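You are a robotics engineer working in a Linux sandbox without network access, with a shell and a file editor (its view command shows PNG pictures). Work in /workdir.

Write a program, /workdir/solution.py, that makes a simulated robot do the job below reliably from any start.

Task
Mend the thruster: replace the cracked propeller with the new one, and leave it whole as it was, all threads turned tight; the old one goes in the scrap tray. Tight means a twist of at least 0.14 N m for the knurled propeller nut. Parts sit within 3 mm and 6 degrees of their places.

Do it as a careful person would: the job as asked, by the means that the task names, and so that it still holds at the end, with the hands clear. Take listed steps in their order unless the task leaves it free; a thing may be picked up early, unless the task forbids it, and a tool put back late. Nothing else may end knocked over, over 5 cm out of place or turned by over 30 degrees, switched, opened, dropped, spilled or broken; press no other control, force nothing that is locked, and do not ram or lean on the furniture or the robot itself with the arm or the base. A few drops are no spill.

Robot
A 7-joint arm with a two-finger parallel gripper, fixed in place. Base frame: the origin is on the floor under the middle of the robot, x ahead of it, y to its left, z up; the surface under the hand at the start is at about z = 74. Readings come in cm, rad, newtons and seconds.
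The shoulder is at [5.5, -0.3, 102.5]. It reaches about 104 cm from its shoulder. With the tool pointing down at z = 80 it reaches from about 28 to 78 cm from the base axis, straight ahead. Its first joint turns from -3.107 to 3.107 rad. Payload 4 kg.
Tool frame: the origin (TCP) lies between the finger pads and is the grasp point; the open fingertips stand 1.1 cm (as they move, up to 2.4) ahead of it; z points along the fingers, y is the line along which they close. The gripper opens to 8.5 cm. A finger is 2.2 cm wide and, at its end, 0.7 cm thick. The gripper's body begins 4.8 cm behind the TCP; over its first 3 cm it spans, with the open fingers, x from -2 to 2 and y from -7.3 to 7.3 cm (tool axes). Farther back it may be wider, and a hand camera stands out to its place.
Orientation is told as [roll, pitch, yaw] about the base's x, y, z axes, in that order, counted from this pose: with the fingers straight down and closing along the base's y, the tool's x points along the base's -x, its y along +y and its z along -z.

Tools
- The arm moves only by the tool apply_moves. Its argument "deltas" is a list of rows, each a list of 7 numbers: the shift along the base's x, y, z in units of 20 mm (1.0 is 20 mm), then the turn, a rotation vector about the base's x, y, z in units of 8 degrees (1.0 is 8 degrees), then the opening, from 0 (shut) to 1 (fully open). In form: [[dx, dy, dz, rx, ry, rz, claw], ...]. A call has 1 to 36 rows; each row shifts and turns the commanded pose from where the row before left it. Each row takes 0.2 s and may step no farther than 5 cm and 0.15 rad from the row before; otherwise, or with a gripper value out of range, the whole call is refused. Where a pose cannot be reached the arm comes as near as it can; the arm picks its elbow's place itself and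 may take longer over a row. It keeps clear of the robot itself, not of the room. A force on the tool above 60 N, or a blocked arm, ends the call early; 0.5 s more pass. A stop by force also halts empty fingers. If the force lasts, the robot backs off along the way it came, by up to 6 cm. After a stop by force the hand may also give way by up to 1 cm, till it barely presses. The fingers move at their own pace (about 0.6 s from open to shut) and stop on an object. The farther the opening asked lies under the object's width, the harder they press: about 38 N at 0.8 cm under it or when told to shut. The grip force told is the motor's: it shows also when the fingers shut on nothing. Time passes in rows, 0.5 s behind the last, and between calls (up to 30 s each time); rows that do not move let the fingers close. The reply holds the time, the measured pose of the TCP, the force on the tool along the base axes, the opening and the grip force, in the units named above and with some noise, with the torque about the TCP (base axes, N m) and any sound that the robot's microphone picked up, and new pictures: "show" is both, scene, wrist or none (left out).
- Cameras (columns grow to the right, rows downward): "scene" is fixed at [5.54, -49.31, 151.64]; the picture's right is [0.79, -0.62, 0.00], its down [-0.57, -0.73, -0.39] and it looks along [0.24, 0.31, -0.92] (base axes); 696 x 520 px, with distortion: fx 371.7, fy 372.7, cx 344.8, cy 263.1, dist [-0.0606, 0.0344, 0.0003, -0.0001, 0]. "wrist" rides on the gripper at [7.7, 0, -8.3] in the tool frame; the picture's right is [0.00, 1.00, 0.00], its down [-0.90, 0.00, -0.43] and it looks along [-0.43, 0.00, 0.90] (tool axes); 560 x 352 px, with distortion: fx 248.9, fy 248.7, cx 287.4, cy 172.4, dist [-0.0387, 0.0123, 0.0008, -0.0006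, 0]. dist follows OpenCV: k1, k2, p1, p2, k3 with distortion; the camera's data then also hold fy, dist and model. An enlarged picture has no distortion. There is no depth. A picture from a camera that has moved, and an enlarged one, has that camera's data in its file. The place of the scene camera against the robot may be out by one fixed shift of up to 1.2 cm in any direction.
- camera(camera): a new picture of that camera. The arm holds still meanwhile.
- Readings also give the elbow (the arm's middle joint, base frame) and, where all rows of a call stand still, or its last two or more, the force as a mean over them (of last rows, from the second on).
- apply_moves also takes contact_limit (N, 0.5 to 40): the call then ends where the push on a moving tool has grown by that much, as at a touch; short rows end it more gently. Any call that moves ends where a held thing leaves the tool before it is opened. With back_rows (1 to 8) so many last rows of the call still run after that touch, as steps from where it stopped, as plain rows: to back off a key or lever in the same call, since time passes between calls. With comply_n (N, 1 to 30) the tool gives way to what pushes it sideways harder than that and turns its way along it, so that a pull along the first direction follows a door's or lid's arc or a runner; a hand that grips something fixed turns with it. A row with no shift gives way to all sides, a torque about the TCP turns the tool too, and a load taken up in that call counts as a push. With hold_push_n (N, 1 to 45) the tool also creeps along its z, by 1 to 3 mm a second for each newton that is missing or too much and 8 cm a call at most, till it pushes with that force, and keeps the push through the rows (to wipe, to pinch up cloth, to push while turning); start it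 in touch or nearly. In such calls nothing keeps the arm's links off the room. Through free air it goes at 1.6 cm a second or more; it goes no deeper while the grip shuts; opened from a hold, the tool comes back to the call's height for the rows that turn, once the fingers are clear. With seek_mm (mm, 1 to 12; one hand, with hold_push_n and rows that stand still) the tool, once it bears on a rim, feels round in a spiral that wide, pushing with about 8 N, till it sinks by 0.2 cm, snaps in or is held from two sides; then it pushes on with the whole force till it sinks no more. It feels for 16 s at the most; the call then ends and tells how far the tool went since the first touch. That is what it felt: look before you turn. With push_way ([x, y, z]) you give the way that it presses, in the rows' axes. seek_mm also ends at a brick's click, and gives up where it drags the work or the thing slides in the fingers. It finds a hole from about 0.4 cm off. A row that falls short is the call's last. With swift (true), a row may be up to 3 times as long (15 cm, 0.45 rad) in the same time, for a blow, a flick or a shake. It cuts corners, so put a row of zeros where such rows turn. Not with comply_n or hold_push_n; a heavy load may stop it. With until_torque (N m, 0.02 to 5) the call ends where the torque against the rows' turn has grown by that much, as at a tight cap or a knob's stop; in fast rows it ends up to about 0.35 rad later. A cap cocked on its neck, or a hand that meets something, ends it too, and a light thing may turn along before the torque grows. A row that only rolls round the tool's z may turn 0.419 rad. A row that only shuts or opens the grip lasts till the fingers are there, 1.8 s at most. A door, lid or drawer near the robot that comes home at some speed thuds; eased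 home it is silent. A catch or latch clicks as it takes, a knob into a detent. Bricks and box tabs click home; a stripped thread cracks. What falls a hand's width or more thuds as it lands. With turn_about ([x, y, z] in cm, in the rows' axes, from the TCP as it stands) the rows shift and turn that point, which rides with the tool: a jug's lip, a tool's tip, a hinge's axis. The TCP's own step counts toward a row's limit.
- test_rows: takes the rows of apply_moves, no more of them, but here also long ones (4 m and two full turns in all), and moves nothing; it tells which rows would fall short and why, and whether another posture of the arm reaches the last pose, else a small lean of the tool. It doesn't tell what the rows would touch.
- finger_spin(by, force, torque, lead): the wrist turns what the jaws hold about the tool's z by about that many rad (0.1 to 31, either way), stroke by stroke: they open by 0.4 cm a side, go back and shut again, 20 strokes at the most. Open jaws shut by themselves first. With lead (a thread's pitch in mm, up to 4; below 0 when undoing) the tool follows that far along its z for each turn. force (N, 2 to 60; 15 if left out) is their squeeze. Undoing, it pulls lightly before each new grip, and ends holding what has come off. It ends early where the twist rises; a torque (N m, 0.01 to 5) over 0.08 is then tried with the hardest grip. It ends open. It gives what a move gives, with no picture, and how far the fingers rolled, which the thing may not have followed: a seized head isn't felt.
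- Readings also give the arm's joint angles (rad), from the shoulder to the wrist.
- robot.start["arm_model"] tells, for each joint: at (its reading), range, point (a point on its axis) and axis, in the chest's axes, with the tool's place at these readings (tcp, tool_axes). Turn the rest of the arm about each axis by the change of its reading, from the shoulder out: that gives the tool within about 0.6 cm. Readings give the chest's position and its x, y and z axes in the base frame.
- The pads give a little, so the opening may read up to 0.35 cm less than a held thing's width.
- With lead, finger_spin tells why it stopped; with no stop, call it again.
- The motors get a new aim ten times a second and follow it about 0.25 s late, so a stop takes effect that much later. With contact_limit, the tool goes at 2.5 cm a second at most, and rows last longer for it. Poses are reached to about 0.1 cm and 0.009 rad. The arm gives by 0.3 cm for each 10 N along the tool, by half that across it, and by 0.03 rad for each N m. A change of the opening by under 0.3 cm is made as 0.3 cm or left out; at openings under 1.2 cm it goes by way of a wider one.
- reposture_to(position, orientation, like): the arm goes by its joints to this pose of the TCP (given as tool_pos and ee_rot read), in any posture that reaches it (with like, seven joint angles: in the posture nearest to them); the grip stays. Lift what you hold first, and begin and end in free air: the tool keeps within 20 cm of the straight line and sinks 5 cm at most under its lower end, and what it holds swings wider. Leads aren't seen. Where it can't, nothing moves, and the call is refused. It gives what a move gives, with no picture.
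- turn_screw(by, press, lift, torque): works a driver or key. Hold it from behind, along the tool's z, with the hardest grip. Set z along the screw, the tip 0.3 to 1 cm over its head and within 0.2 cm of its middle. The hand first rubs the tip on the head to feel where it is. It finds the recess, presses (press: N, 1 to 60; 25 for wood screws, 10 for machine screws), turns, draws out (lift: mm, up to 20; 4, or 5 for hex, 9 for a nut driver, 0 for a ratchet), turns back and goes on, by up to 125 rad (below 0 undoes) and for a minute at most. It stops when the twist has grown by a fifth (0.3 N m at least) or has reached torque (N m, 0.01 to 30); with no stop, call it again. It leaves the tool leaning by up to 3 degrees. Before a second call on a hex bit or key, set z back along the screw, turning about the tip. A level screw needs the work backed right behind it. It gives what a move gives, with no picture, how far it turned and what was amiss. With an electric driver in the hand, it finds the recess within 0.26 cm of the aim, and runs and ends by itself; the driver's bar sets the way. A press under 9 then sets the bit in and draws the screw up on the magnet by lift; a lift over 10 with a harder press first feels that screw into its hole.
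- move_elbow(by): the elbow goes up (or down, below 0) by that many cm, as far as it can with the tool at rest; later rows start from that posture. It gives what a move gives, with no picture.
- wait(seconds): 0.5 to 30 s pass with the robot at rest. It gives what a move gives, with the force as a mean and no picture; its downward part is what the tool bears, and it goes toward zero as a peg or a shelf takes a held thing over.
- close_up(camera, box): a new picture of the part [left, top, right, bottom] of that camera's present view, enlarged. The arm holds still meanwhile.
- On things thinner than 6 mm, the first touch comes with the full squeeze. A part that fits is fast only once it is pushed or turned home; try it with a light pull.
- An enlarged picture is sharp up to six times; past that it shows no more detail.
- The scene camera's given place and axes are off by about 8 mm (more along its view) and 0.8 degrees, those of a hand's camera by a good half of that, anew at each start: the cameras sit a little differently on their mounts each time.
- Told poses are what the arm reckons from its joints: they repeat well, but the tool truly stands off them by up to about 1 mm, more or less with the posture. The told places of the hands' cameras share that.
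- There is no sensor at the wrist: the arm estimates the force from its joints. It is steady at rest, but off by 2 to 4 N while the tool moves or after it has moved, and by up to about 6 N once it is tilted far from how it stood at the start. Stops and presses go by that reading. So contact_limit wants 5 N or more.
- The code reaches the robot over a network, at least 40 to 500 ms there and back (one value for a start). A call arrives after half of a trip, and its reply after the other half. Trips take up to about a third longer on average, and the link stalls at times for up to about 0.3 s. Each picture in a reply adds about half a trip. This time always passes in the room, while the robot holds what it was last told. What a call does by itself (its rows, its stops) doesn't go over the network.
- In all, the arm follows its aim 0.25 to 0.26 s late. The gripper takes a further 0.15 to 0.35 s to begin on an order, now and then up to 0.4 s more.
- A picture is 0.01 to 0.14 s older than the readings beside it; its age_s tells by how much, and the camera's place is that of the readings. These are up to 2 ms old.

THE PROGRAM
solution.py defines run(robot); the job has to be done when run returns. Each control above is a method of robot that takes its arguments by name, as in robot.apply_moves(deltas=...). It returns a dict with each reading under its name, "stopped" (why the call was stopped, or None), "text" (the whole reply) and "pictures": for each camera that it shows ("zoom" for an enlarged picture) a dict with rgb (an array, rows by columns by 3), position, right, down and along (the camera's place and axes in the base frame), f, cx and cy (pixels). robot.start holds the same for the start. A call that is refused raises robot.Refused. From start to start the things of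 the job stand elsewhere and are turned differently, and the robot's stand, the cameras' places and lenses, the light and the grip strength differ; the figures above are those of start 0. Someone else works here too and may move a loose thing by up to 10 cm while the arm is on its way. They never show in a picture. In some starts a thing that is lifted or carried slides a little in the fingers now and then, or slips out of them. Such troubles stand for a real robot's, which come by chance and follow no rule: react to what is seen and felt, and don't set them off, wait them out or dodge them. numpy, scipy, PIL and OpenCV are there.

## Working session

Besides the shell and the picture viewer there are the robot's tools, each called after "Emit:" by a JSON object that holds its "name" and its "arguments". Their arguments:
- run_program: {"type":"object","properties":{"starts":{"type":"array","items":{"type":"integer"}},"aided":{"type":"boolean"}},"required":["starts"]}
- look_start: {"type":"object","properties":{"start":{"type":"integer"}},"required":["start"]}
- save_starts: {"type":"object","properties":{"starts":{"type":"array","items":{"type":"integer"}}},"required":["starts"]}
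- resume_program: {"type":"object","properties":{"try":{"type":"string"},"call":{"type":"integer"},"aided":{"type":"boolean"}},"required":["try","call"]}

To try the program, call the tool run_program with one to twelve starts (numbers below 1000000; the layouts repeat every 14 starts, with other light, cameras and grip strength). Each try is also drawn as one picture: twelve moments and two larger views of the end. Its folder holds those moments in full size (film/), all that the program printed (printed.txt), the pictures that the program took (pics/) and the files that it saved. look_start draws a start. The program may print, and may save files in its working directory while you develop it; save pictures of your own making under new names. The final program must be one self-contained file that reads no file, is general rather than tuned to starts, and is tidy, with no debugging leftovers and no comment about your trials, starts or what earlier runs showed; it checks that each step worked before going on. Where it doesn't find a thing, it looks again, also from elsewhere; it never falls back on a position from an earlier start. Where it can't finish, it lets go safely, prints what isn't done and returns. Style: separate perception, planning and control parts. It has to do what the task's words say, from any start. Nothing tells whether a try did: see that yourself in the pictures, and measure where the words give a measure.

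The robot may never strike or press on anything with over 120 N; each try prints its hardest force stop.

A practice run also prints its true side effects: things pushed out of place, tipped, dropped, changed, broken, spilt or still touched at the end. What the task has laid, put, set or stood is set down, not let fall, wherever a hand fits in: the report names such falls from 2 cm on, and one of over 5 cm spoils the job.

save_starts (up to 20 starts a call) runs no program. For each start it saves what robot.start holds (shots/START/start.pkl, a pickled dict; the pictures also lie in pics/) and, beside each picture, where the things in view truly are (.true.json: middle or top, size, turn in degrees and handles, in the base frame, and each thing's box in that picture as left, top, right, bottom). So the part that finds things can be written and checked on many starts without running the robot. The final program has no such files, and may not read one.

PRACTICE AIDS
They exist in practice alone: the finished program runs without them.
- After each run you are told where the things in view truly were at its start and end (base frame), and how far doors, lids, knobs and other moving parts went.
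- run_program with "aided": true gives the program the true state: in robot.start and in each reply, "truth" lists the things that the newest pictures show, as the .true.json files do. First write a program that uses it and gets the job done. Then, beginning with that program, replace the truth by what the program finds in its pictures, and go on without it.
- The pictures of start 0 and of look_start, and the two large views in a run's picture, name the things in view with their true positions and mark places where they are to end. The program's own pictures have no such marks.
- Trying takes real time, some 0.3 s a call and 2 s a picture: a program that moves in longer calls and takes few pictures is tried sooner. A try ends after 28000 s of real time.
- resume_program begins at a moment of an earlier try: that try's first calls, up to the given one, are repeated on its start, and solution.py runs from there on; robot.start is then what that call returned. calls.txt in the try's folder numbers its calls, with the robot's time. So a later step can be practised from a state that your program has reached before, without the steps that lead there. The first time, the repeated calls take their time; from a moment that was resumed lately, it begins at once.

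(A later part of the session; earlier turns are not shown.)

```bash
cd /workdir; cat src/a_head.py src/c_planning.py
```

```text
"""Mends the thruster: swaps the cracked propeller for the new one.

The cone, the nut and the washer come off and are parked on the table, the
cracked propeller goes into the scrap tray, and the stack is built up again
round the new one.

Lengths are in cm, angles in rad and places in the robot's base frame; a
"height" is counted from the table. The hand's "heading" is the direction of
the tool's x axis, the side on which its camera sits.
"""
from dataclasses import dataclass, field, replace

import cv2
import numpy as np
from scipy.optimize import least_squares
from scipy.spatial import cKDTree
from scipy.spatial.transform import Rotation

# ---------------------------------------------------------------------------
# The things of the job
# ---------------------------------------------------------------------------

UP = np.array([0.0, 0.0, 1.0])
CORNERS = np.array([[1, 1], [1, -1], [-1, -1], [-1, 1]])
COMPASS = np.array([[np.cos(a), np.sin(a)] for a in np.arange(48) * np.pi / 24])


@dataclass(frozen=True, eq=False)
class Thing:
    """A thing as seen from above; the last three figures are for parts on the shaft."""
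    name: str
    colour: str
    height: float
    outline: np.ndarray
    radius: float = 0.0     # of the round body that the fingers hold
    seat: float = 0.0       # height of its underside when it is fitted
    bore: float = 0.33      # radius of the hole in its top face

    @property
    def has_blades(self):
        return self.outline is BLADES

    @property
    def opening(self):
        """How wide the fingers open to pass round it."""
        return 2 * self.radius + 1.0


HALF_BLADE = np.array([[0.0, 0.9], [1.0, 0.62], [2.0, 0.85], [3.0, 1.08], [4.2, 1.18],
                       [6.0, 1.08], [7.0, 0.9], [8.0, 0.55], [8.95, 0.05]])
BLADES = np.vstack([HALF_BLADE, HALF_BLADE[::-1] * [1, -1],
                    -HALF_BLADE, HALF_BLADE[::-1] * [-1, 1]])

PLATE = Thing("base plate", "green", 1.05, CORNERS * [6.4, 4.9])
TRAY = Thing("scrap tray", "red", 2.4, CORNERS * [10.5, 3.75])
CONE = Thing("spinner cone", "yellow", 2.75, COMPASS * 1.0, 1.0, 10.3)
NUT = Thing("propeller nut", "metal", 1.3, COMPASS * 1.4, 1.4, 8.9)
WASHER = Thing("washer", "blue", 0.8, COMPASS * 1.1, 1.1, 8.1)
OLD_PROPELLER = Thing("cracked propeller", "black", 1.1, BLADES, 0.9, 7.0)
NEW_PROPELLER = Thing("new propeller", "orange", 1.1, BLADES, 0.9, 7.0)

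TABLE_ROUGHLY = 74.0
TRAY_FLOOR = 0.4
SHAFT_TOP = 11.2
THREAD_PITCH = 0.1
THREAD_LENGTH = 0.62
SCREWS = CORNERS * [5.6, 4.1]
SCREW_RADIUS = 0.29

# The faces that show when a part lies upside down: a countersunk bore, and the nut's boss.
UNDERSIDES = {NUT: replace(NUT, radius=0.83, bore=0.41), WASHER: replace(WASHER, bore=0.41)}
# Parts that are known by their silhouette, as (height, radius) and as points all over.
PROFILES = {CONE: [(0.0, 0.99), (1.2, 0.995), (1.5, 0.935), (1.8, 0.855), (2.05, 0.725),
                   (2.3, 0.58), (2.5, 0.415), (2.65, 0.25), (2.775, 0.0)],
            WASHER: [(0.0, 1.09), (0.8, 1.09)]}
SKINS = {part: np.vstack([np.c_[COMPASS * r, np.full(len(COMPASS), h)] for h, r in profile])
         for part, profile in PROFILES.items()}

FINGERTIPS = 2.42           # ahead of the TCP, with the fingers nearly shut
HOLD = FINGERTIPS + 0.15    # from the TCP to the underside of a held part
FINGER_WIDTH = 2.2
FINGER_THICKNESS = 0.72
FULL_OPENING = 8.5


def unit(angle):
    return np.array([np.cos(angle), np.sin(angle)])


def wrap(angle, period=2 * np.pi):
    return (angle + period / 2) % period - period / 2


def turned(points, angle):
    """Points of the plane turned about the origin."""
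    return np.asarray(points) @ np.array([unit(angle), unit(angle + np.pi / 2)])


def at(xy, z):
    """Points of the plane lifted to the level z."""
    xy = np.asarray(xy, float)
    return np.concatenate([xy, np.full(xy.shape[:-1] + (1,), z)], axis=-1)


def distance(a, b):
    return float(np.linalg.norm(np.subtract(a, b)))


@dataclass
class Place:
    """Where a thing is, and how well the picture agrees with that."""
    xy: np.ndarray
    angle: float = 0.0
    score: float = 0.0
    tipped: int = 0         # quarter turns from upright; after one, its top points along `angle`

    def world(self, points):
        return self.xy + turned(points, self.angle)

    def local(self, points):
        return turned(points - self.xy, -self.angle)

    def covers(self, thing, xy, margin=0.0):
        """Whether xy lies over the rectangular thing that stands here."""
        return bool(np.all(np.abs(self.local(xy)) < thing.outline.max(0) + margin))


@dataclass
class Region:
    """A disc of the table to search, less spots ruled out and what lies beyond a line."""
    middle: np.ndarray
    radius: float
    fence: Place = None     # a point of that line and the direction beyond it
    ruled_out: list = field(default_factory=list)

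    def holds(self, points):
        inside = np.linalg.norm(points - self.middle, axis=-1) <= self.radius
        for spot in self.ruled_out:
            inside &= np.linalg.norm(points - spot, axis=-1) > 1.5
        return inside if self.fence is None else inside & (self.fence.local(points)[..., 0] < 0)


# ---------------------------------------------------------------------------
# Planning
# ---------------------------------------------------------------------------

CRUISE = 17.0               # TCP height at which hand and load pass over the whole thruster
LOOKOUT = 31.0              # TCP height at which the hand passes over the instruction boards
BOARD_BEHIND = 13.0         # farther behind the shaft than this the boards may stand
IN_FRONT = 14.0             # this far in front of the shaft the table is open
LEAST_ROOM = 0.15           # between the hand and what it must not touch
MOST_ROLL = 2.95
QUARTER_TURN = (-0.25, 1.2)  # the hand's tilts before and after; more, and its body meets the table
LANE = (25.0, 7.5)          # length and half width of the strip that the tilted hand lies over

# The stand as blocks round its shaft: half length, half width, height.
STAND_BLOCKS = [(6.4, 4.9, 1.05), (6.0, 0.9, 3.4), (2.2, 2.2, 7.0), (0.4, 0.4, SHAFT_TOP)]


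class Linkage:
    """What the arm can reach, from its model."""

    def __init__(self, start):
        model = start["arm_model"]
        joints = np.array(model["point"]) @ np.array(start["chest axes"]) + start["chest position"]
        self.shoulder = at(joints[0, :2], joints[1, 2])
        self.reach = distance(joints[1], joints[3]) + distance(joints[3], joints[5]) - 1.2
        self.hand = distance(model["tcp"], model["point"][5])

    def azimuth(self, point):
        return float(np.arctan2(point[1] - self.shoulder[1], point[0] - self.shoulder[0]))

    def roll(self, point, heading):
        """About the angle of the last joint for this heading; it cannot pass through pi."""
        return wrap(heading - self.azimuth(point))

    def lean(self, position):
        """The least outward lean of the tool that brings the position within reach."""
        leans = np.arange(0, 0.7, 0.005)
        outward = at(unit(self.azimuth(position)), 0)
        wrists = position + self.hand * (np.outer(np.cos(leans), UP) - np.outer(np.sin(leans), outward))
        excess = np.maximum(np.linalg.norm(wrists - self.shoulder, axis=1) - self.reach, 0)
        return float(leans[excess.argmin()])

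    def tool_axes(self, position, heading, tilt=0.0):
        """The tool's axes as columns: pointing down, with as little lean as reach allows.

        A tilt turns it from there about its y axis, the camera going up.
        """
        upright = np.array([at(unit(heading), 0), at(unit(heading - np.pi / 2), 0), -UP]).T
        hinge = at(unit(self.azimuth(position) - np.pi / 2), 0)
        return (Rotation.from_rotvec(hinge * self.lean(position)).as_matrix() @ upright
                @ Rotation.from_euler("y", tilt).as_matrix())

    def tcp_over(self, tips, heading, opening, tilt=0.0):
        """The TCP that puts the fingertips round this point and none of their corners lower."""
        axes = self.tool_axes(tips + FINGERTIPS * UP, heading, tilt)
        sag = np.abs(axes[2, :2]) @ [FINGER_WIDTH / 2, opening / 2 + FINGER_THICKNESS]
        return tips - FINGERTIPS * axes[:, 2] + sag * UP


def block_points(place, half_length, half_width, height):
    """The top of a block as points (x, y, height)."""
    along, across = (np.linspace(-half, half, int(half * 5) + 2) for half in (half_length, half_width))
    return at(place.world(np.stack(np.meshgrid(along, across), axis=-1).reshape(-1, 2)), height)


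def loose_points(thing, place):
    """The top of a loose thing as points; of the tray, only its rim."""
    points = block_points(place, *thing.outline.max(0), thing.height)
    if thing is TRAY:
        return points[(np.abs(place.local(points[:, :2])) > thing.outline.max(0) - 0.5).any(1)]
    return points


class Planner:
    """Chooses headings and places among the stand, what is fitted on it and the loose things."""

    def __init__(self, linkage, stand, fence, fitted, places):
        self.linkage, self.stand, self.fence = linkage, stand, fence
        blocks = STAND_BLOCKS + [(*part.outline.max(0), part.seat + part.height) for part in fitted]
        self.obstacles = np.vstack([block_points(stand, *block) for block in blocks]
                                   + [loose_points(*item) for item in places.items()])

    def room(self, hand, opening, tips):
        """Least gap between the obstacles and the hand, with its fingertips at the height `tips`."""
        half = opening / 2
        blocks = np.array([             # x from, x to, |y| from, |y| to, underside above the tips
            [-FINGER_WIDTH / 2, FINGER_WIDTH / 2, half, half + FINGER_THICKNESS, 0.0],
            [-0.8, 0.8, half, half + 1.35, 0.6],
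            [-1.5, 1.5, half, half + 2.2, 2.9],
            [-2.0, 2.0, 0.0, half + 4.0, 4.5],
            [-2.0, 2.0, 0.0, 7.3, 6.2],
            [-4.0, 4.0, 0.0, 7.3, 10.0],
            [-5.5, 5.5, 0.0, 7.3, 11.2],
            [2.0, 11.0, 0.0, 3.0, 7.5]])[:, :, None]
        x, y = hand.local(self.obstacles[:, :2]).T
        gaps = [blocks[:, 0] - x, x - blocks[:, 1], blocks[:, 2] - np.abs(y), np.abs(y) - blocks[:, 3],
                tips + blocks[:, 4] - self.obstacles[:, 2]]
        return float(np.max(gaps, axis=0).min())

    def hand(self, xy, opening, tips, along=None):
        """The handiest heading at xy (along a line, if given), with its room as the score."""
        usual = self.stand.angle
        headings = usual + np.arange(24) * np.pi / 12 if along is None else (along, along + np.pi)
        lean, azimuth = self.linkage.lean(at(xy, TABLE_ROUGHLY + HOLD)), self.linkage.azimuth(xy)

        def cost(hand):
            camera_beyond = self.fence.local(hand.world([11.0, 0.0]))[0]
            return (30 * max(2 * LEAST_ROOM - hand.score, 0) + 0.3 * max(camera_beyond, 0)
                    + 0.2 * abs(wrap(hand.angle - usual)) + 20 * lean * abs(np.sin(hand.angle - azimuth))
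                    + 50 * (abs(self.linkage.roll(xy, hand.angle)) > MOST_ROLL))

        return min((Place(xy, heading, self.room(Place(xy, heading), opening, tips))
                    for heading in headings), key=cost)

    def grasp(self, part, place, height):
        """The hand's place for gripping a part that lies at this height."""
        return self.hand(place.xy, part.opening, height + HOLD - FINGERTIPS,
                         place.angle if part.has_blades or place.tipped == 1 else None)

    def press(self, xy, top):
        """The shut fingertips' place on a part's top: off its middle where the stand is in the way."""
        outward = (xy - self.stand.xy) / max(distance(xy, self.stand.xy), 0.1)
        hands = [self.hand(xy + shift * outward, 0.0, top) for shift in (0.0, 0.6, 1.2)]
        return max(hands, key=lambda hand: min(hand.score, LEAST_ROOM))

    def slide(self, part, place, height):
        """Where to slide a part so that the fingers have room, without running it into anything."""
        tops = self.obstacles[:, 2]
        walls = cKDTree(self.obstacles[(tops > height + 0.1) & (tops < NEW_PROPELLER.seat + 0.1), :2])
        outline = place.world(part.outline)
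        least_gap = min(walls.query(outline)[0].min(), 0.6) - 0.1
        open_table = self.stand.xy - IN_FRONT * unit(self.fence.angle)

        def cost(shift):
            gap = min(walls.query(outline + shift * share)[0].min() for share in np.linspace(0.1, 1, 10))
            room = self.grasp(part, replace(place, xy=place.xy + shift), height).score
            return (30 * max(least_gap - gap, 0) + 5 * max(1.0 - room, 0) + 0.3 * np.linalg.norm(shift)
                    + 0.1 * distance(place.xy + shift, open_table))

        return place.xy + min((length * way for length in (2.0, 4.0, 7.0) for way in COMPASS[::3]),
                              key=cost)

    def has_lane(self, xy):
        """Whether the hand can lie low behind xy, well in front of the stand and clear of all else."""
        x, y = Place(xy, self.stand.angle).local(self.obstacles[:, :2]).T
        return (self.fence.local(xy)[0] < -BOARD_BEHIND - IN_FRONT
                and np.hypot(x - np.clip(x, -LANE[0], -4.0), y).min() > LANE[1])

    def free_spot(self, points, bare, half_length, lane):
        """The spot nearest the stand with bare table round a thing that long, or None."""
        scale = 1 / distance(points[0, 0], points[0, 1])
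        least = bare
        for along in np.linspace(-half_length, half_length, 5):
            shift = along * scale * unit(self.stand.angle)
            least = np.minimum(least, cv2.warpAffine(bare, np.c_[np.eye(2), -shift], bare.shape[::-1]))
        in_front = self.fence.local(points)[..., 0] < -BOARD_BEHIND
        for margin in (3.5, 2.5):
            spots = points[(least > margin) & in_front]
            for xy in spots[np.argsort(np.linalg.norm(spots - self.stand.xy, axis=1))][::9]:
                if self.room(Place(xy, self.stand.angle), 5.0, 0.0) > 1.5 and (not lane or self.has_lane(xy)):
                    return xy
        return None


def search_offsets(rings):
    """The middle, then points on rings round it: (radius, count) each."""
    return [np.zeros(2)] + [radius * unit(2 * np.pi * step / count)
                            for radius, count in rings for step in range(count)]
```

```bash
cd /workdir; cat src/d_control.py src/e_job.py
```

```text
# ---------------------------------------------------------------------------
# Control
# ---------------------------------------------------------------------------

HOME_AXES = np.diag([-1.0, 1.0, -1.0])
STILL = (np.zeros(3), np.zeros(3))


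class Unfinished(Exception):
    """A step cannot be done."""


class Setback(Exception):
    """A step went wrong in a way that looking and trying again may mend."""


class Dropped(Setback):
    """The held part has left the fingers."""


class Missed(Setback):
    """The fingers did not get hold of a part."""


class Lost(Setback):
    """A thing is nowhere to be seen."""


class Arm:
    """Moves the tool to absolute poses, keeping track of what the motors were told."""

    def __init__(self, robot):
        self.robot = robot
        self.reading = robot.start
        self.linkage = Linkage(robot.start)
        self.opening = FULL_OPENING
        self.tilt = 0.0
        self.load = None            # the part that is gripped
        self.sounds = []
        self.aim, self.aim_axes = self.position, self.axes

    @property
    def position(self):
        return np.array(self.reading["tool_pos"], float)

    @property
    def axes(self):
        return Rotation.from_euler("xyz", self.reading["ee_rot"]).as_matrix() @ HOME_AXES

    @property
    def heading(self):
        return float(np.arctan2(self.aim_axes[1, 0], self.aim_axes[0, 0]))

    def send(self, rows, **options):
        """Runs rows of (shift, turn); returns whether they ran to their end."""
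        deltas = [[*map(float, shift / 2), *map(float, np.degrees(turn) / 8),
                   self.opening / FULL_OPENING] for shift, turn in rows]
        self.reading = self.robot.apply_moves(deltas=deltas, **options)
        self.sounds += [line for line in self.reading["text"].splitlines() if line.startswith("heard")]
        return not self.reading["stopped"] and "out of reach" not in self.reading["text"]

    def path_to(self, goal, heading):
        """The straight way to a pose, as a function of the share gone, and its whole turn."""
        start, start_axes, linkage = self.aim, self.aim_axes, self.linkage
        last_joint = self.reading["joint angles"][-1]
        roll = last_joint + wrap(linkage.roll(start, self.heading) - last_joint)
        twist = 0.0 if heading is None else (
            linkage.roll(goal, heading) - roll + wrap(linkage.azimuth(goal) - linkage.azimuth(start)))
        goal_axes = linkage.tool_axes(goal, self.heading if heading is None else heading, self.tilt)

        def twisted(share):
            return start_axes @ Rotation.from_rotvec(-UP * twist * share).as_matrix()

        swing = Rotation.from_matrix(goal_axes @ twisted(1).T).as_rotvec()

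        def pose(share):
            return (start + (goal - start) * share,
                    Rotation.from_rotvec(swing * share).as_matrix() @ twisted(share))

        return pose, abs(twist) + np.linalg.norm(swing)

    def move(self, goal, heading=None, step=2.5, limit=None):
        """Goes straight to a pose; with a force limit, returns whether it touched something."""
        start, goal = self.aim, np.array(goal, float)
        pose, turn = self.path_to(goal, heading)
        count = int(max(distance(goal, start) / step, turn / 0.13)) + 1
        poses = [pose(share) for share in np.linspace(0, 1, count + 1)]
        rows = [(there - here, Rotation.from_matrix(new @ old.T).as_rotvec())
                for (here, old), (there, new) in zip(poses, poses[1:])]
        options = {"contact_limit": limit} if limit else {}
        if all(self.send(rows[first:first + 36], **options) for first in range(0, count, 36)):
            self.aim, self.aim_axes = poses[-1]
            self.check_load()
            return False
        if limit and "force" in (self.reading["stopped"] or ""):
            way = goal - start
            self.aim, self.aim_axes = pose(np.clip((self.position - start) @ way / (way @ way), 0, 1))
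            self.check_load()
            return True
        self.aim, self.aim_axes = self.position, self.axes
        self.pause()
        self.check_load()
        raise Setback("the arm was stopped on its way")

    def move_z(self, z, step=2.5, limit=None):
        return self.move(at(self.aim[:2], z), step=step, limit=limit)

    def set_tilt(self, tilt):
        if tilt != self.tilt:
            self.tilt = tilt
            self.move(self.aim)

    def pause(self):
        self.send([STILL] * 2)

    def settle(self, goal, heading=None):
        """Arrives at a pose from straight above, and again while it is missed sideways."""
        for _ in range(3):
            self.move(goal + 0.6 * UP, heading)
            self.move(goal, step=0.2)
            error = at((self.position - goal)[:2], 0)
            if np.linalg.norm(error) < 0.05:
                break
            self.aim = self.aim + 0.7 * error

    def seek_hole(self):
        """With the load bearing on the shaft's tip, feels round until it sinks and bears again."""
        self.send([STILL] * 2, hold_push_n=12, seek_mm=4)
        self.aim = self.position
        self.check_load()

    def set_opening(self, width):
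        self.load = None
        self.opening = float(np.clip(width, 0, FULL_OPENING))
        self.send([STILL])

    def grip(self, part):
        """Shuts the fingers on a part, and opens them again if they hold nothing of its width."""
        self.set_opening(0)
        if not -0.5 < self.reading["width"] - 2 * part.radius < 0.3:
            self.set_opening(part.opening)
            raise Missed("the fingers did not close on it")
        self.load = part

    def check_load(self):
        if self.load is not None and self.reading["width"] < 0.8 * self.load.radius:
            self.set_opening(self.load.opening)
            raise Dropped("it left the fingers")

    def spin(self, **options):
        """Turns what is between the fingers; returns why that stopped, or an empty text."""
        self.load = None
        self.reading = self.robot.finger_spin(**options)
        self.aim, self.aim_axes = self.position, self.axes
        self.opening = self.reading["width"]
        return self.reading["stopped"] or ""

    def take_plain_posture(self, roll):
        """Brings the elbow up and the wrist to this roll, with the tool staying in place."""
        position = self.position
        azimuth = self.linkage.azimuth(position)
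        axes = self.linkage.tool_axes(position, azimuth + roll)
        try:
            self.reading = self.robot.reposture_to(
                position=position.tolist(),
                orientation=Rotation.from_matrix(axes @ HOME_AXES).as_euler("xyz").tolist(),
                like=[azimuth, 0.2, 0.0, 1.4, 0.0, 1.5, roll])
        except self.robot.Refused:
            return
        self.aim, self.aim_axes = self.position, self.axes


class Eye:
    """Takes pictures with the wrist camera."""

    def __init__(self, robot, arm):
        self.robot, self.arm = robot, arm
        self.mount = np.zeros(6)
        picture = robot.start["pictures"]["wrist"]
        self.white = table_white(picture)
        self.lens = dict(picture)
        self.seat = (picture["position"] - arm.position) @ arm.axes
        self.sight = np.array([picture[axis] for axis in ("right", "down", "along")]) @ arm.axes

    def look(self):
        view = View(self.robot.camera(camera="wrist")["pictures"]["wrist"], None, self.mount)
        self.white = view.white
        return view

    def close_up(self, point, half):
        """An enlarged picture that reaches at least `half` cm round a point."""
        right, down, along = self.sight @ self.arm.axes.T
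        origin = self.arm.position + self.arm.axes @ self.seat
        self.lens.update(position=origin, right=right, down=down, along=along)
        whole = View(self.lens, self.white, self.mount)
        size = np.array(whole.rgb.shape[1::-1])
        box = size * np.clip(2 * half * whole.focal[1] / distance(origin, point) / size[1], 1 / 6, 1)
        corner = np.clip(whole.project(point) - box / 2, 0, size - box)
        reply = self.robot.close_up(camera="wrist", box=[int(v) for v in (*corner, *(corner + box))])
        return View(reply["pictures"]["zoom"], self.white, self.mount)


# ---------------------------------------------------------------------------
# The job
# ---------------------------------------------------------------------------

SURE = 0.5                  # least score at which a thing counts as found
LIKELY = 0.38               # the same for a propeller that has fallen and may lean on something
FAINT = 0.25                # the same for a part in the fingers' shadow or on the shaft
TRIES = 6
TOUCH = 5.0                 # N
SNAP_PUSHES = (22.0, 28.0, 35.0)
TIGHT = 0.3                 # N m: twice what is asked, as the wrist reads it only to 0.1
# Heights at which the parts come to rest when they are slid on: the nut and the cone not yet home.
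RESTS = {NEW_PROPELLER: NEW_PROPELLER.seat, WASHER: WASHER.seat,
         NUT: NUT.seat + THREAD_LENGTH, CONE: CONE.seat + 0.12}
# Views of the stand: swings of the wrist, offset (backward, sideways), height.
SURVEY_POSES = [(2, (-6, 4), 24), (2, (0, 0), CRUISE), (1, (0, 0), CRUISE),
                (1, (-5, 0), 22), (0, (-6, -4), 24), (0, (0, 0), CRUISE)]


class Job:
    """The steps of the repair, and what is known of the bench meanwhile."""

    def __init__(self, robot):
        self.robot = robot
        self.arm = Arm(robot)
        self.eye = Eye(robot, self.arm)
        self.linkage = self.arm.linkage
        self.table = TABLE_ROUGHLY
        self.stand = None           # the shaft's place; its angle is the heading for work there
        self.fence = None           # the line behind which the boards may stand
        self.fitted = [OLD_PROPELLER, WASHER, NUT, CONE]
        self.places = {}            # where the loose things were last seen
        self.fallen = set()         # the parts that need not lie as they were set down
        self.hold = HOLD            # from the TCP to the underside of the part that is held

    # -- getting about ------------------------------------------------------

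    def travel(self, xy, heading=None, height=CRUISE):
        """Goes up, across at cruising height or above, and to the height asked."""
        arm, z = self.arm, self.table + height
        if arm.aim[2] < self.table + CRUISE - 0.5:
            arm.move_z(self.table + CRUISE, step=1.5)
        arm.set_tilt(0.0)
        arm.move(at(xy, max(z, self.table + CRUISE)), self.stand.angle if heading is None else heading)
        if height < CRUISE:
            arm.move_z(z, step=1.5)

    def planner(self, but=None):
        places = {thing: place for thing, place in self.places.items() if thing is not but}
        return Planner(self.linkage, self.stand, self.fence, self.fitted, places)

    def feel_down(self, expected, limit=TOUCH, beyond=0.8):
        """Lowers the tool to a touch that is expected at that z; returns its z, or None."""
        arm = self.arm
        while True:
            if arm.aim[2] > expected + 1.2 and arm.move_z(expected + 1.0, step=0.35, limit=limit + 2):
                first = arm.position[2]
            elif arm.move_z(expected - beyond, step=0.15, limit=limit):
                first = arm.position[2]
            else:
                return None
            if first < expected + 0.15:
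                return first
            arm.move_z(first + 0.2)
            if arm.move_z(first - 0.7, step=0.15, limit=limit) and arm.position[2] > first - 0.15:
                return arm.position[2]
            if arm.aim[2] < expected - beyond + 0.1:
                return None

    # -- finding things -----------------------------------------------------

    def find_thruster(self):
        """Finds the stand in one picture and confirms it in another, taken from elsewhere."""
        arm, linkage = self.arm, self.linkage
        bench = Region(linkage.shoulder[:2], linkage.reach + 20)
        views = [View(picture) for picture in self.robot.start["pictures"].values()]
        first = linkage.azimuth(arm.position)
        side = np.copysign(np.pi / 2, linkage.roll(arm.position, arm.heading))
        arm.take_plain_posture(side)

        def look_towards(azimuth, radius):
            turn = wrap(azimuth - linkage.azimuth(arm.aim))
            for bearing in azimuth - np.linspace(turn, 0, int(abs(turn) / 0.8) + 2)[1:]:
                xy = linkage.shoulder[:2] + radius * unit(bearing)
                arm.move(at(xy, self.table + LOOKOUT), bearing + side)
            return self.eye.look()

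        for sweep in (0.0, 0.5, -0.5, 1.0, -1.0, 1.5, -1.5, None):
            guesses = [stand for view in views for stand in find_stands(view, bench, self.table)]
            for guess in sorted(guesses, key=lambda stand: -stand.score)[:3]:
                view = look_towards(linkage.azimuth(guess.xy), 48.0)
                for stand in find_stands(view, Region(guess.xy, 12.0), self.table):
                    if len(find_screws(view, stand, self.table + PLATE.height)) >= 2:
                        return stand
            if sweep is not None:
                views = [look_towards(first + sweep, 42.0)]
        raise Unfinished("the thruster was not found")

    def adopt_stand(self, stand):
        """Takes the stand's long way as the working heading, on the side handier for the wrist."""
        azimuth = self.linkage.azimuth(stand.xy)
        if self.stand is None:
            self.stand = Place(stand.xy, azimuth + wrap(stand.angle - azimuth, np.pi))
        else:
            self.stand = stand
        back = azimuth + wrap(stand.angle + np.pi / 2 - azimuth, np.pi)
        self.fence = Place(stand.xy + BOARD_BEHIND * unit(back), back)

    def survey(self):
        """Finds the thruster and the table's level, and calibrates the camera on the thruster."""
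        self.adopt_stand(self.find_thruster())
        swing = np.copysign(1.3, self.linkage.roll(self.stand.xy, self.stand.angle))
        for attempt in range(3):
            overviews, close_ups = [], []
            for turns, aside, height in SURVEY_POSES:
                self.travel(self.stand.xy + turned(aside, self.fence.angle),
                            self.stand.angle - turns * swing, height + attempt)
                overviews.append(self.eye.look())
                close_ups.append(self.eye.close_up(at(self.stand.xy, self.table + 11.5), 2.8))
            self.touch_table()
            result = calibrate(overviews, close_ups, self.stand, self.table)
            if result:
                break
        else:
            raise Unfinished("the pictures of the thruster do not agree")
        self.eye.mount = result[0]
        self.adopt_stand(result[1])
        region = Region(self.stand.xy, 32.0, self.fence)
        for thing in (TRAY, NEW_PROPELLER):
            fits = [find_widely(view.remount(self.eye.mount), thing, region, self.table)
                    for view in (overviews[0], overviews[3], overviews[4])]
< truncated lines 334-398 >
....stand.angle)
            place = self.sight(thing, near)
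            if place and distance(place.xy, near) > 2.5:
                place = self.sight(thing, place.xy) or (place if place.score > SURE else None)
            if place:
                self.places[thing] = place
                return place
        raise Lost(f"the {thing.name} was not found")

    def see_closely(self, part, near, z, any_pose=False):
        """The best fit of the part with its underside at z, in a close-up."""
        view = self.eye.close_up(at(near, z + 0.6 * part.height), part.radius + 1.4)
        return (find_fallen if any_pose else find_closely)(view, part, near, z)

    def see_loose(self, part, near):
        return self.see_closely(part, near, self.table + self.ground(near), part in self.fallen)

    def blade_heading(self, propeller):
        """The heading along a propeller on the shaft; the stand's, where it does not show clearly."""
        self.travel(self.stand.xy)
        blades = find_widely(self.eye.look(), propeller, Region(self.stand.xy, 1.0),
                             self.table + propeller.seat)
        return self.stand.angle + (blades.score > SURE) * wrap(blades.angle - self.stand.angle, np.pi)

    def check_seated(self, part):
        self.travel(self.stand.xy)
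        place = self.see_closely(part, self.stand.xy, self.table + part.seat)
        if place.score < FAINT or distance(place.xy, self.stand.xy) > 0.2:
            raise Setback("it is not seen in its seat")

    # -- handling parts -----------------------------------------------------

    def let_go(self):
        """Opens the fingers a little and lifts them clear."""
        self.arm.set_opening(self.arm.reading["width"] + 1.0)
        self.arm.move_z(self.arm.aim[2] + 2.5, step=0.6)

    def hover(self, part, hand, height):
        """Brings the open fingers just over a part that lies at this height."""
        tips = at(hand.xy, self.table + height + part.height + 2.0)
        goal = self.linkage.tcp_over(tips, hand.angle, part.opening)
        self.arm.set_opening(part.opening)
        self.travel(goal[:2], hand.angle)
        if self.arm.move_z(goal[2], step=0.5, limit=TOUCH + 3):
            raise Missed("the hand met something on its way down")

    def take_hold(self, part, hand, height):
        """From just over a part, brings the fingers down round it and grips it."""
        arm = self.arm
        tips = at(hand.xy, self.table + height + HOLD - FINGERTIPS)
        goal = self.linkage.tcp_over(tips, hand.angle, part.opening, arm.tilt)
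        arm.settle(goal + (part.height + 1.0) * UP, hand.angle)
        if arm.move_z(goal[2], step=0.3, limit=TOUCH + 1) and arm.position[2] > goal[2] + 0.2:
            raise Missed("the fingers met something on their way down")
        arm.grip(part)
        self.hold = arm.position[2] - self.table - height
        self.places.pop(part, None)

    def slide_clear(self, part, place, height):
        """Draws a part over the table with the shut fingertips pressed lightly on its top."""
        arm, planner = self.arm, self.planner(part)
        top = height + (2 * part.radius if place.tipped == 1 else part.height)
        goal, hand = planner.slide(part, place, height), planner.press(place.xy, top)
        press = self.linkage.tcp_over(at(hand.xy, self.table + top), hand.angle, 0.0)
        self.travel(press[:2], hand.angle)
        arm.set_opening(0)
        z = self.feel_down(press[2], beyond=0.5)
        if z is None:
            raise Setback("it is no longer there")
        arm.move_z(z - 0.4)
        arm.move(arm.aim + at(goal - place.xy, 0), step=0.3)
        arm.move_z(z + 1.5, step=0.5)
        self.places[part] = replace(place, xy=goal)
        if height:
            self.fallen.add(part)

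    def stand_up(self, part, place):
        """Takes a tipped part to a free lane, and there turns it upright by quarter turns."""
        arm, height = self.arm, self.ground(place.xy)
        hand = self.planner(part).grasp(part, place, height)
        self.hover(part, hand, height)
        self.take_hold(part, hand, height)
        self.park(self.stand.angle + (place.tipped == 1) * (hand.angle - place.angle), lane=True)
        for _ in range(place.tipped):
            arm.set_tilt(QUARTER_TURN[0])
            self.take_hold(part, Place(self.places[part].xy, self.stand.angle), 0.0)
            arm.move_z(arm.aim[2] + 2.0, step=0.5)
            arm.set_tilt(QUARTER_TURN[1])
            self.set_down()

    def pick_up(self, part, awkward):
        """Picks a loose part up, first moving it where it is hemmed in, tipped, awkward or far out."""
        for _ in range(TRIES):
            place = self.locate(part)
            height = self.ground(place.xy)
            hand = self.planner(part).grasp(part, place, height)
            if (awkward or hand.score < LEAST_ROOM) and (part is not CONE or place.tipped):
                self.slide_clear(part, place, height)
                awkward = False
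                continue
            self.hover(part, hand, height)
            seen = replace(place, score=1.0) if part is OLD_PROPELLER else self.see_loose(part, place.xy)
            if seen.score > SURE and seen.tipped:
                self.stand_up(part, seen)
                continue
            if seen.score > SURE:
                hand.xy = seen.xy
            elif not (part.has_blades and part in self.fallen):
                raise Setback("it is no longer there")
            self.take_hold(part, hand, height)
            if seen.score > SURE and self.linkage.lean(self.arm.aim) < 0.02:
                self.arm.move_z(self.arm.aim[2] + 2.0, step=0.5)
                return
            self.park()
        raise Unfinished(f"the {part.name} cannot be picked up")

    def park(self, heading=None, lane=False):
        """Sets the held part down on a free spot."""
        arm = self.arm
        if arm.aim[2] < self.table + CRUISE - 0.5:
            arm.move_z(arm.aim[2] + 2.0, step=0.5)
            self.travel(arm.aim[:2])
        self.travel(self.free_spot(arm.load.outline[:, 0].max(), lane), heading, HOLD + 4.0)
        self.set_down()

    def set_down(self):
        arm = self.arm
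        z = self.feel_down(self.table + HOLD, beyond=1.0)
        if z is None or z > self.table + HOLD + 1.5:
            raise Setback("it did not come to rest on the table")
        self.places[arm.load] = Place((arm.position + FINGERTIPS * arm.axes[:, 2])[:2], arm.heading)
        self.let_go()

    def take_off(self, part):
        """Takes the topmost part off the shaft."""
        hand = Place(self.stand.xy, self.blade_heading(part) if part.has_blades else self.stand.angle)
        self.hover(part, hand, part.seat)
        self.take_hold(part, hand, part.seat)
        if part is NUT:
            self.unscrew()
        self.fitted.remove(part)
        self.arm.move_z(self.table + SHAFT_TOP + HOLD + 0.8, step=0.3)
        self.travel(self.stand.xy)

    def face_nut(self, turned_up):
        """Puts the open fingers squarely round the nut, which is that many rad from its seat."""
        height = NUT.seat + np.clip(turned_up / (2 * np.pi) * THREAD_PITCH, 0, THREAD_LENGTH)
        self.arm.move(at(self.stand.xy, self.table + height + HOLD), self.stand.angle)

    def unscrew(self):
        turned_up = 0.0
        for _ in range(TRIES):
            stop = self.arm.spin(by=-4 * np.pi, force=30, lead=-10 * THREAD_PITCH)
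            if "come off" in stop:
                self.arm.grip(NUT)
                return
            turned_up -= self.arm.reading["fingers rolled"]
            self.face_nut(turned_up)
        raise Unfinished("the nut does not come off")

    def screw_down(self):
        """Runs the nut down its thread until a further try no longer turns it."""
        turned_up = THREAD_LENGTH / THREAD_PITCH * 2 * np.pi
        for _ in range(TRIES + 2):
            stop = self.arm.spin(by=4 * np.pi, force=15, torque=TIGHT, lead=10 * THREAD_PITCH)
            rolled = self.arm.reading["fingers rolled"]
            turned_up -= rolled
            if "torque" in stop and rolled < 1.0:
                if turned_up > 2 * np.pi:
                    raise Setback("it binds before it is down")
                return
            self.face_nut(turned_up)
        raise Setback("it does not come tight")

    def put_on(self):
        """Slides the held part down the shaft, allowing for how it sits in the fingers."""
        arm, part = self.arm, self.arm.load
        self.travel(self.stand.xy)
        seen = self.see_closely(part, arm.position[:2], arm.position[2] - self.hold)
        offset = seen.xy - arm.position[:2]
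        if seen.score < FAINT or np.linalg.norm(offset) > 0.7:
            raise Setback("it sits badly in the fingers")
        tip, rest = self.table + self.hold + np.array([SHAFT_TOP, RESTS[part]])
        arm.settle(at(self.stand.xy - offset, tip + 1.4))
        z = self.feel_down(rest, limit=TOUCH + 2)
        if z is not None and z > rest + 0.2:
            arm.seek_hole()
        if abs(arm.position[2] - rest) > 0.6 or distance(arm.position[:2] + offset, self.stand.xy) > 0.55:
            arm.move_z(tip + 1.5, step=0.4)
            raise Setback("it does not go on the shaft")
        self.fitted.append(part)

    # -- the steps ----------------------------------------------------------

    def free_hand(self):
        if self.arm.load in self.fitted:
            self.let_go()
        elif self.arm.load is not None:
            self.park()

    def rethink(self, part, setback):
        """Decides whether to seek a part on the shaft or on the table after a setback."""
        here = self.arm.position[:2]
        if self.arm.load is not None or not isinstance(setback, (Dropped, Missed, Lost)):
            return
        self.fallen.add(part)
        if part in self.fitted:
            self.fitted.remove(part)
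        if isinstance(setback, Lost) or (isinstance(setback, Dropped)
                                         and distance(here, self.stand.xy) < 6.0):
            self.fitted.append(part)
            self.places.pop(part, None)
        else:
            self.places.setdefault(part, Place(here))

    def bring(self, part, deliver):
        """Fetches a part from wherever it is and delivers it, starting afresh after a setback."""
        awkward = False
        for _ in range(TRIES + 2):
            try:
                self.free_hand()
                if part in self.fitted:
                    self.take_off(part)
                else:
                    self.pick_up(part, awkward)
                deliver()
                return
            except Setback as setback:
                print(f"The {part.name}: {setback}; looking again")
                awkward = isinstance(setback, Missed) and part not in self.fitted
                self.rethink(part, setback)
        raise Unfinished(f"the {part.name} could not be brought to its place")

    def scrap(self):
        """Lays the held propeller lengthwise in the tray, and sees that it lies there."""
        tray = self.locate(TRAY)
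        azimuth = self.linkage.azimuth(tray.xy)
        heading = azimuth + wrap(tray.angle - azimuth, np.pi)
        tips = at(tray.xy, self.table + TRAY_FLOOR + HOLD - FINGERTIPS)
        goal = self.linkage.tcp_over(tips, heading, 0.0)
        self.travel(goal[:2], heading, TRAY.height + HOLD + 2.5)
        z = self.feel_down(goal[2])
        if z is None or z > goal[2] + 1.5:
            raise Setback("it did not reach the tray's floor")
        self.places[OLD_PROPELLER] = Place(tray.xy, tray.angle)
        self.let_go()
        tray, propeller = self.locate(TRAY), self.locate(OLD_PROPELLER)
        if not all(tray.covers(TRAY, tip) for tip in propeller.world([[8.9, 0], [-8.9, 0]])):
            raise Setback("it does not lie in the tray")

    def fit_propeller(self):
        """Seats the held propeller and turns it to lie along the stand, as the old one did."""
        self.put_on()
        for _ in range(3):
            self.let_go()
            self.check_seated(NEW_PROPELLER)
            hand = Place(self.stand.xy, self.blade_heading(NEW_PROPELLER))
            if abs(hand.angle - self.stand.angle) < 0.04:
                return
            self.hover(NEW_PROPELLER, hand, NEW_PROPELLER.seat)
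            self.take_hold(NEW_PROPELLER, hand, NEW_PROPELLER.seat)
            self.arm.move(self.arm.aim, self.stand.angle)
        raise Setback("it lies askew")

    def fit_washer(self):
        self.put_on()
        self.let_go()
        self.check_seated(WASHER)

    def fit_nut(self):
        """Puts the nut on its thread, takes it afresh on the shaft's axis and tightens it."""
        self.put_on()
        self.arm.set_opening(NUT.opening)
        self.face_nut(np.inf)
        self.arm.grip(NUT)
        self.arm.move_z(self.arm.aim[2] - 0.8, step=0.15, limit=TOUCH)
        self.screw_down()
        self.let_go()
        self.check_seated(NUT)

    def fit_cone(self):
        """Puts the cone on the shaft's tip and pushes it home."""
        self.arm.sounds.clear()
        self.put_on()
        for push in SNAP_PUSHES:
            self.arm.move_z(self.arm.aim[2] - 3.0, step=0.15, limit=push)
            if "snap" in " ".join(self.arm.sounds):
                break
        else:
            raise Setback("it does not snap home")
        self.let_go()
        self.check_seated(CONE)

    def steps(self):
        return [
            ("find the thruster", self.survey),
            ("take the cone off", lambda: self.bring(CONE, self.park)),
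            ("unscrew the nut", lambda: self.bring(NUT, self.park)),
            ("take the washer off", lambda: self.bring(WASHER, self.park)),
            ("scrap the cracked propeller", lambda: self.bring(OLD_PROPELLER, self.scrap)),
            ("fit the new propeller", lambda: self.bring(NEW_PROPELLER, self.fit_propeller)),
            ("put the washer back", lambda: self.bring(WASHER, self.fit_washer)),
            ("tighten the nut", lambda: self.bring(NUT, self.fit_nut)),
            ("put the cone back", lambda: self.bring(CONE, self.fit_cone)),
        ]

    def withdraw(self):
        """Sets down whatever is still held, and takes the hand clear."""
        if self.stand is None:
            return
        self.free_hand()
        self.travel(self.stand.xy - IN_FRONT * unit(self.fence.angle), height=CRUISE + 8)
        self.arm.set_opening(FULL_OPENING)


def run(robot):
    job = Job(robot)
    steps = job.steps()
    for number, (name, step) in enumerate(steps):
        try:
            step()
        except (Unfinished, Setback, robot.Refused) as trouble:
            print(f"Stopped: {trouble}. Not done: {', '.join(name for name, _ in steps[number:])}.")
            break
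        print(f"Done: {name}")
    try:
        job.withdraw()
    except (Unfinished, Setback, robot.Refused) as trouble:
        print(f"The hand could not withdraw: {trouble}")
```

```bash
cd /workdir; sed -n 122,205p src/e_job.py
```

```text
            if result:
                break
        else:
            raise Unfinished("the pictures of the thruster do not agree")
        self.eye.mount = result[0]
        self.adopt_stand(result[1])
        region = Region(self.stand.xy, 32.0, self.fence)
        for thing in (TRAY, NEW_PROPELLER):
            fits = [find_widely(view.remount(self.eye.mount), thing, region, self.table)
                    for view in (overviews[0], overviews[3], overviews[4])]
            best = max(fits, key=lambda fit: fit.score)
            if best.score > SURE / 2:
                self.places[thing] = best

    def touch_table(self):
        self.arm.set_opening(2.0)
        self.travel(self.free_spot(0.0), height=FINGERTIPS + 2.5)
        z = self.feel_down(self.table + FINGERTIPS, beyond=2.0)
        if z is None:
            raise Unfinished("the table was not felt")
        self.table = z - FINGERTIPS
        self.arm.move_z(self.table + CRUISE)
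        self.arm.set_opening(FULL_OPENING)

    def free_spot(self, half_length, lane=False):
        """Looks for bare table near the stand: from where the hand is, then from higher up."""
        front = self.stand.xy - IN_FRONT * unit(self.fence.angle)
        for height in (None, CRUISE + 4, LOOKOUT):
            if height:
                self.travel(front, height=height)
            points, bare = free_space(self.eye.look(), front, self.table, 26.0)
            spot = self.planner().free_spot(points, bare, half_length, lane)
            if spot is not None:
                return spot
        raise Unfinished("there is no free place on the table")

    def ground(self, xy):
        """The height of what a loose part at xy lies on."""
        if self.stand.covers(PLATE, xy):
            return PLATE.height
        if TRAY in self.places and self.places[TRAY].covers(TRAY, xy):
            return TRAY_FLOOR
        return 0.0

    def look_over(self, xy):
        """A picture from above xy, or from as near to that as the boards and the arm allow."""
        xy = xy - max(self.fence.local(xy)[0] + 5.0, 0) * unit(self.fence.angle)
        radius = np.clip(distance(xy, self.linkage.shoulder[:2]), 30.0, self.linkage.reach + 5.0)
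        self.travel(self.linkage.shoulder[:2] + radius * unit(self.linkage.azimuth(xy)), height=CRUISE + 3)
        if self.arm.load is None:
            self.arm.set_opening(FULL_OPENING)
        return self.eye.look()

    def sight(self, thing, near):
        """Looks for a thing round a place; a small part has to stand the test of a close-up."""
        view, region = self.look_over(near), Region(near, 18.0, self.fence)
        for _ in range(3):
            place = find_widely(view, thing, region, self.table)
            if place.score < FAINT:
                break
            region.ruled_out.append(place.xy)
            if thing is not TRAY and self.ground(place.xy):
                place = find_widely(view, thing, Region(place.xy, 2.0), self.table + self.ground(place.xy))
            if thing is TRAY or thing.has_blades:
                return place if place.score > (LIKELY if thing in self.fallen else SURE) else None
            place = self.see_loose(thing, place.xy)
            if place.score > SURE:
                return place
        return None

    def locate(self, thing):
        """Looks where a loose thing was last seen, then all round, and at last from right above it."""
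        last = self.places[thing].xy if thing in self.places else self.stand.xy
        for offset in search_offsets([(10.0, 4), (20.0, 6), (32.0, 10)]):
            near = last + turned(offset, self.stand.angle)
            place = self.sight(thing, near)
            if place and distance(place.xy, near) > 2.5:
                place = self.sight(thing, place.xy) or (place if place.score > SURE else None)
            if place:
                self.places[thing] = place
                return place
        raise Lost(f"the {thing.name} was not found")

    def see_closely(self, part, near, z, any_pose=False):
```

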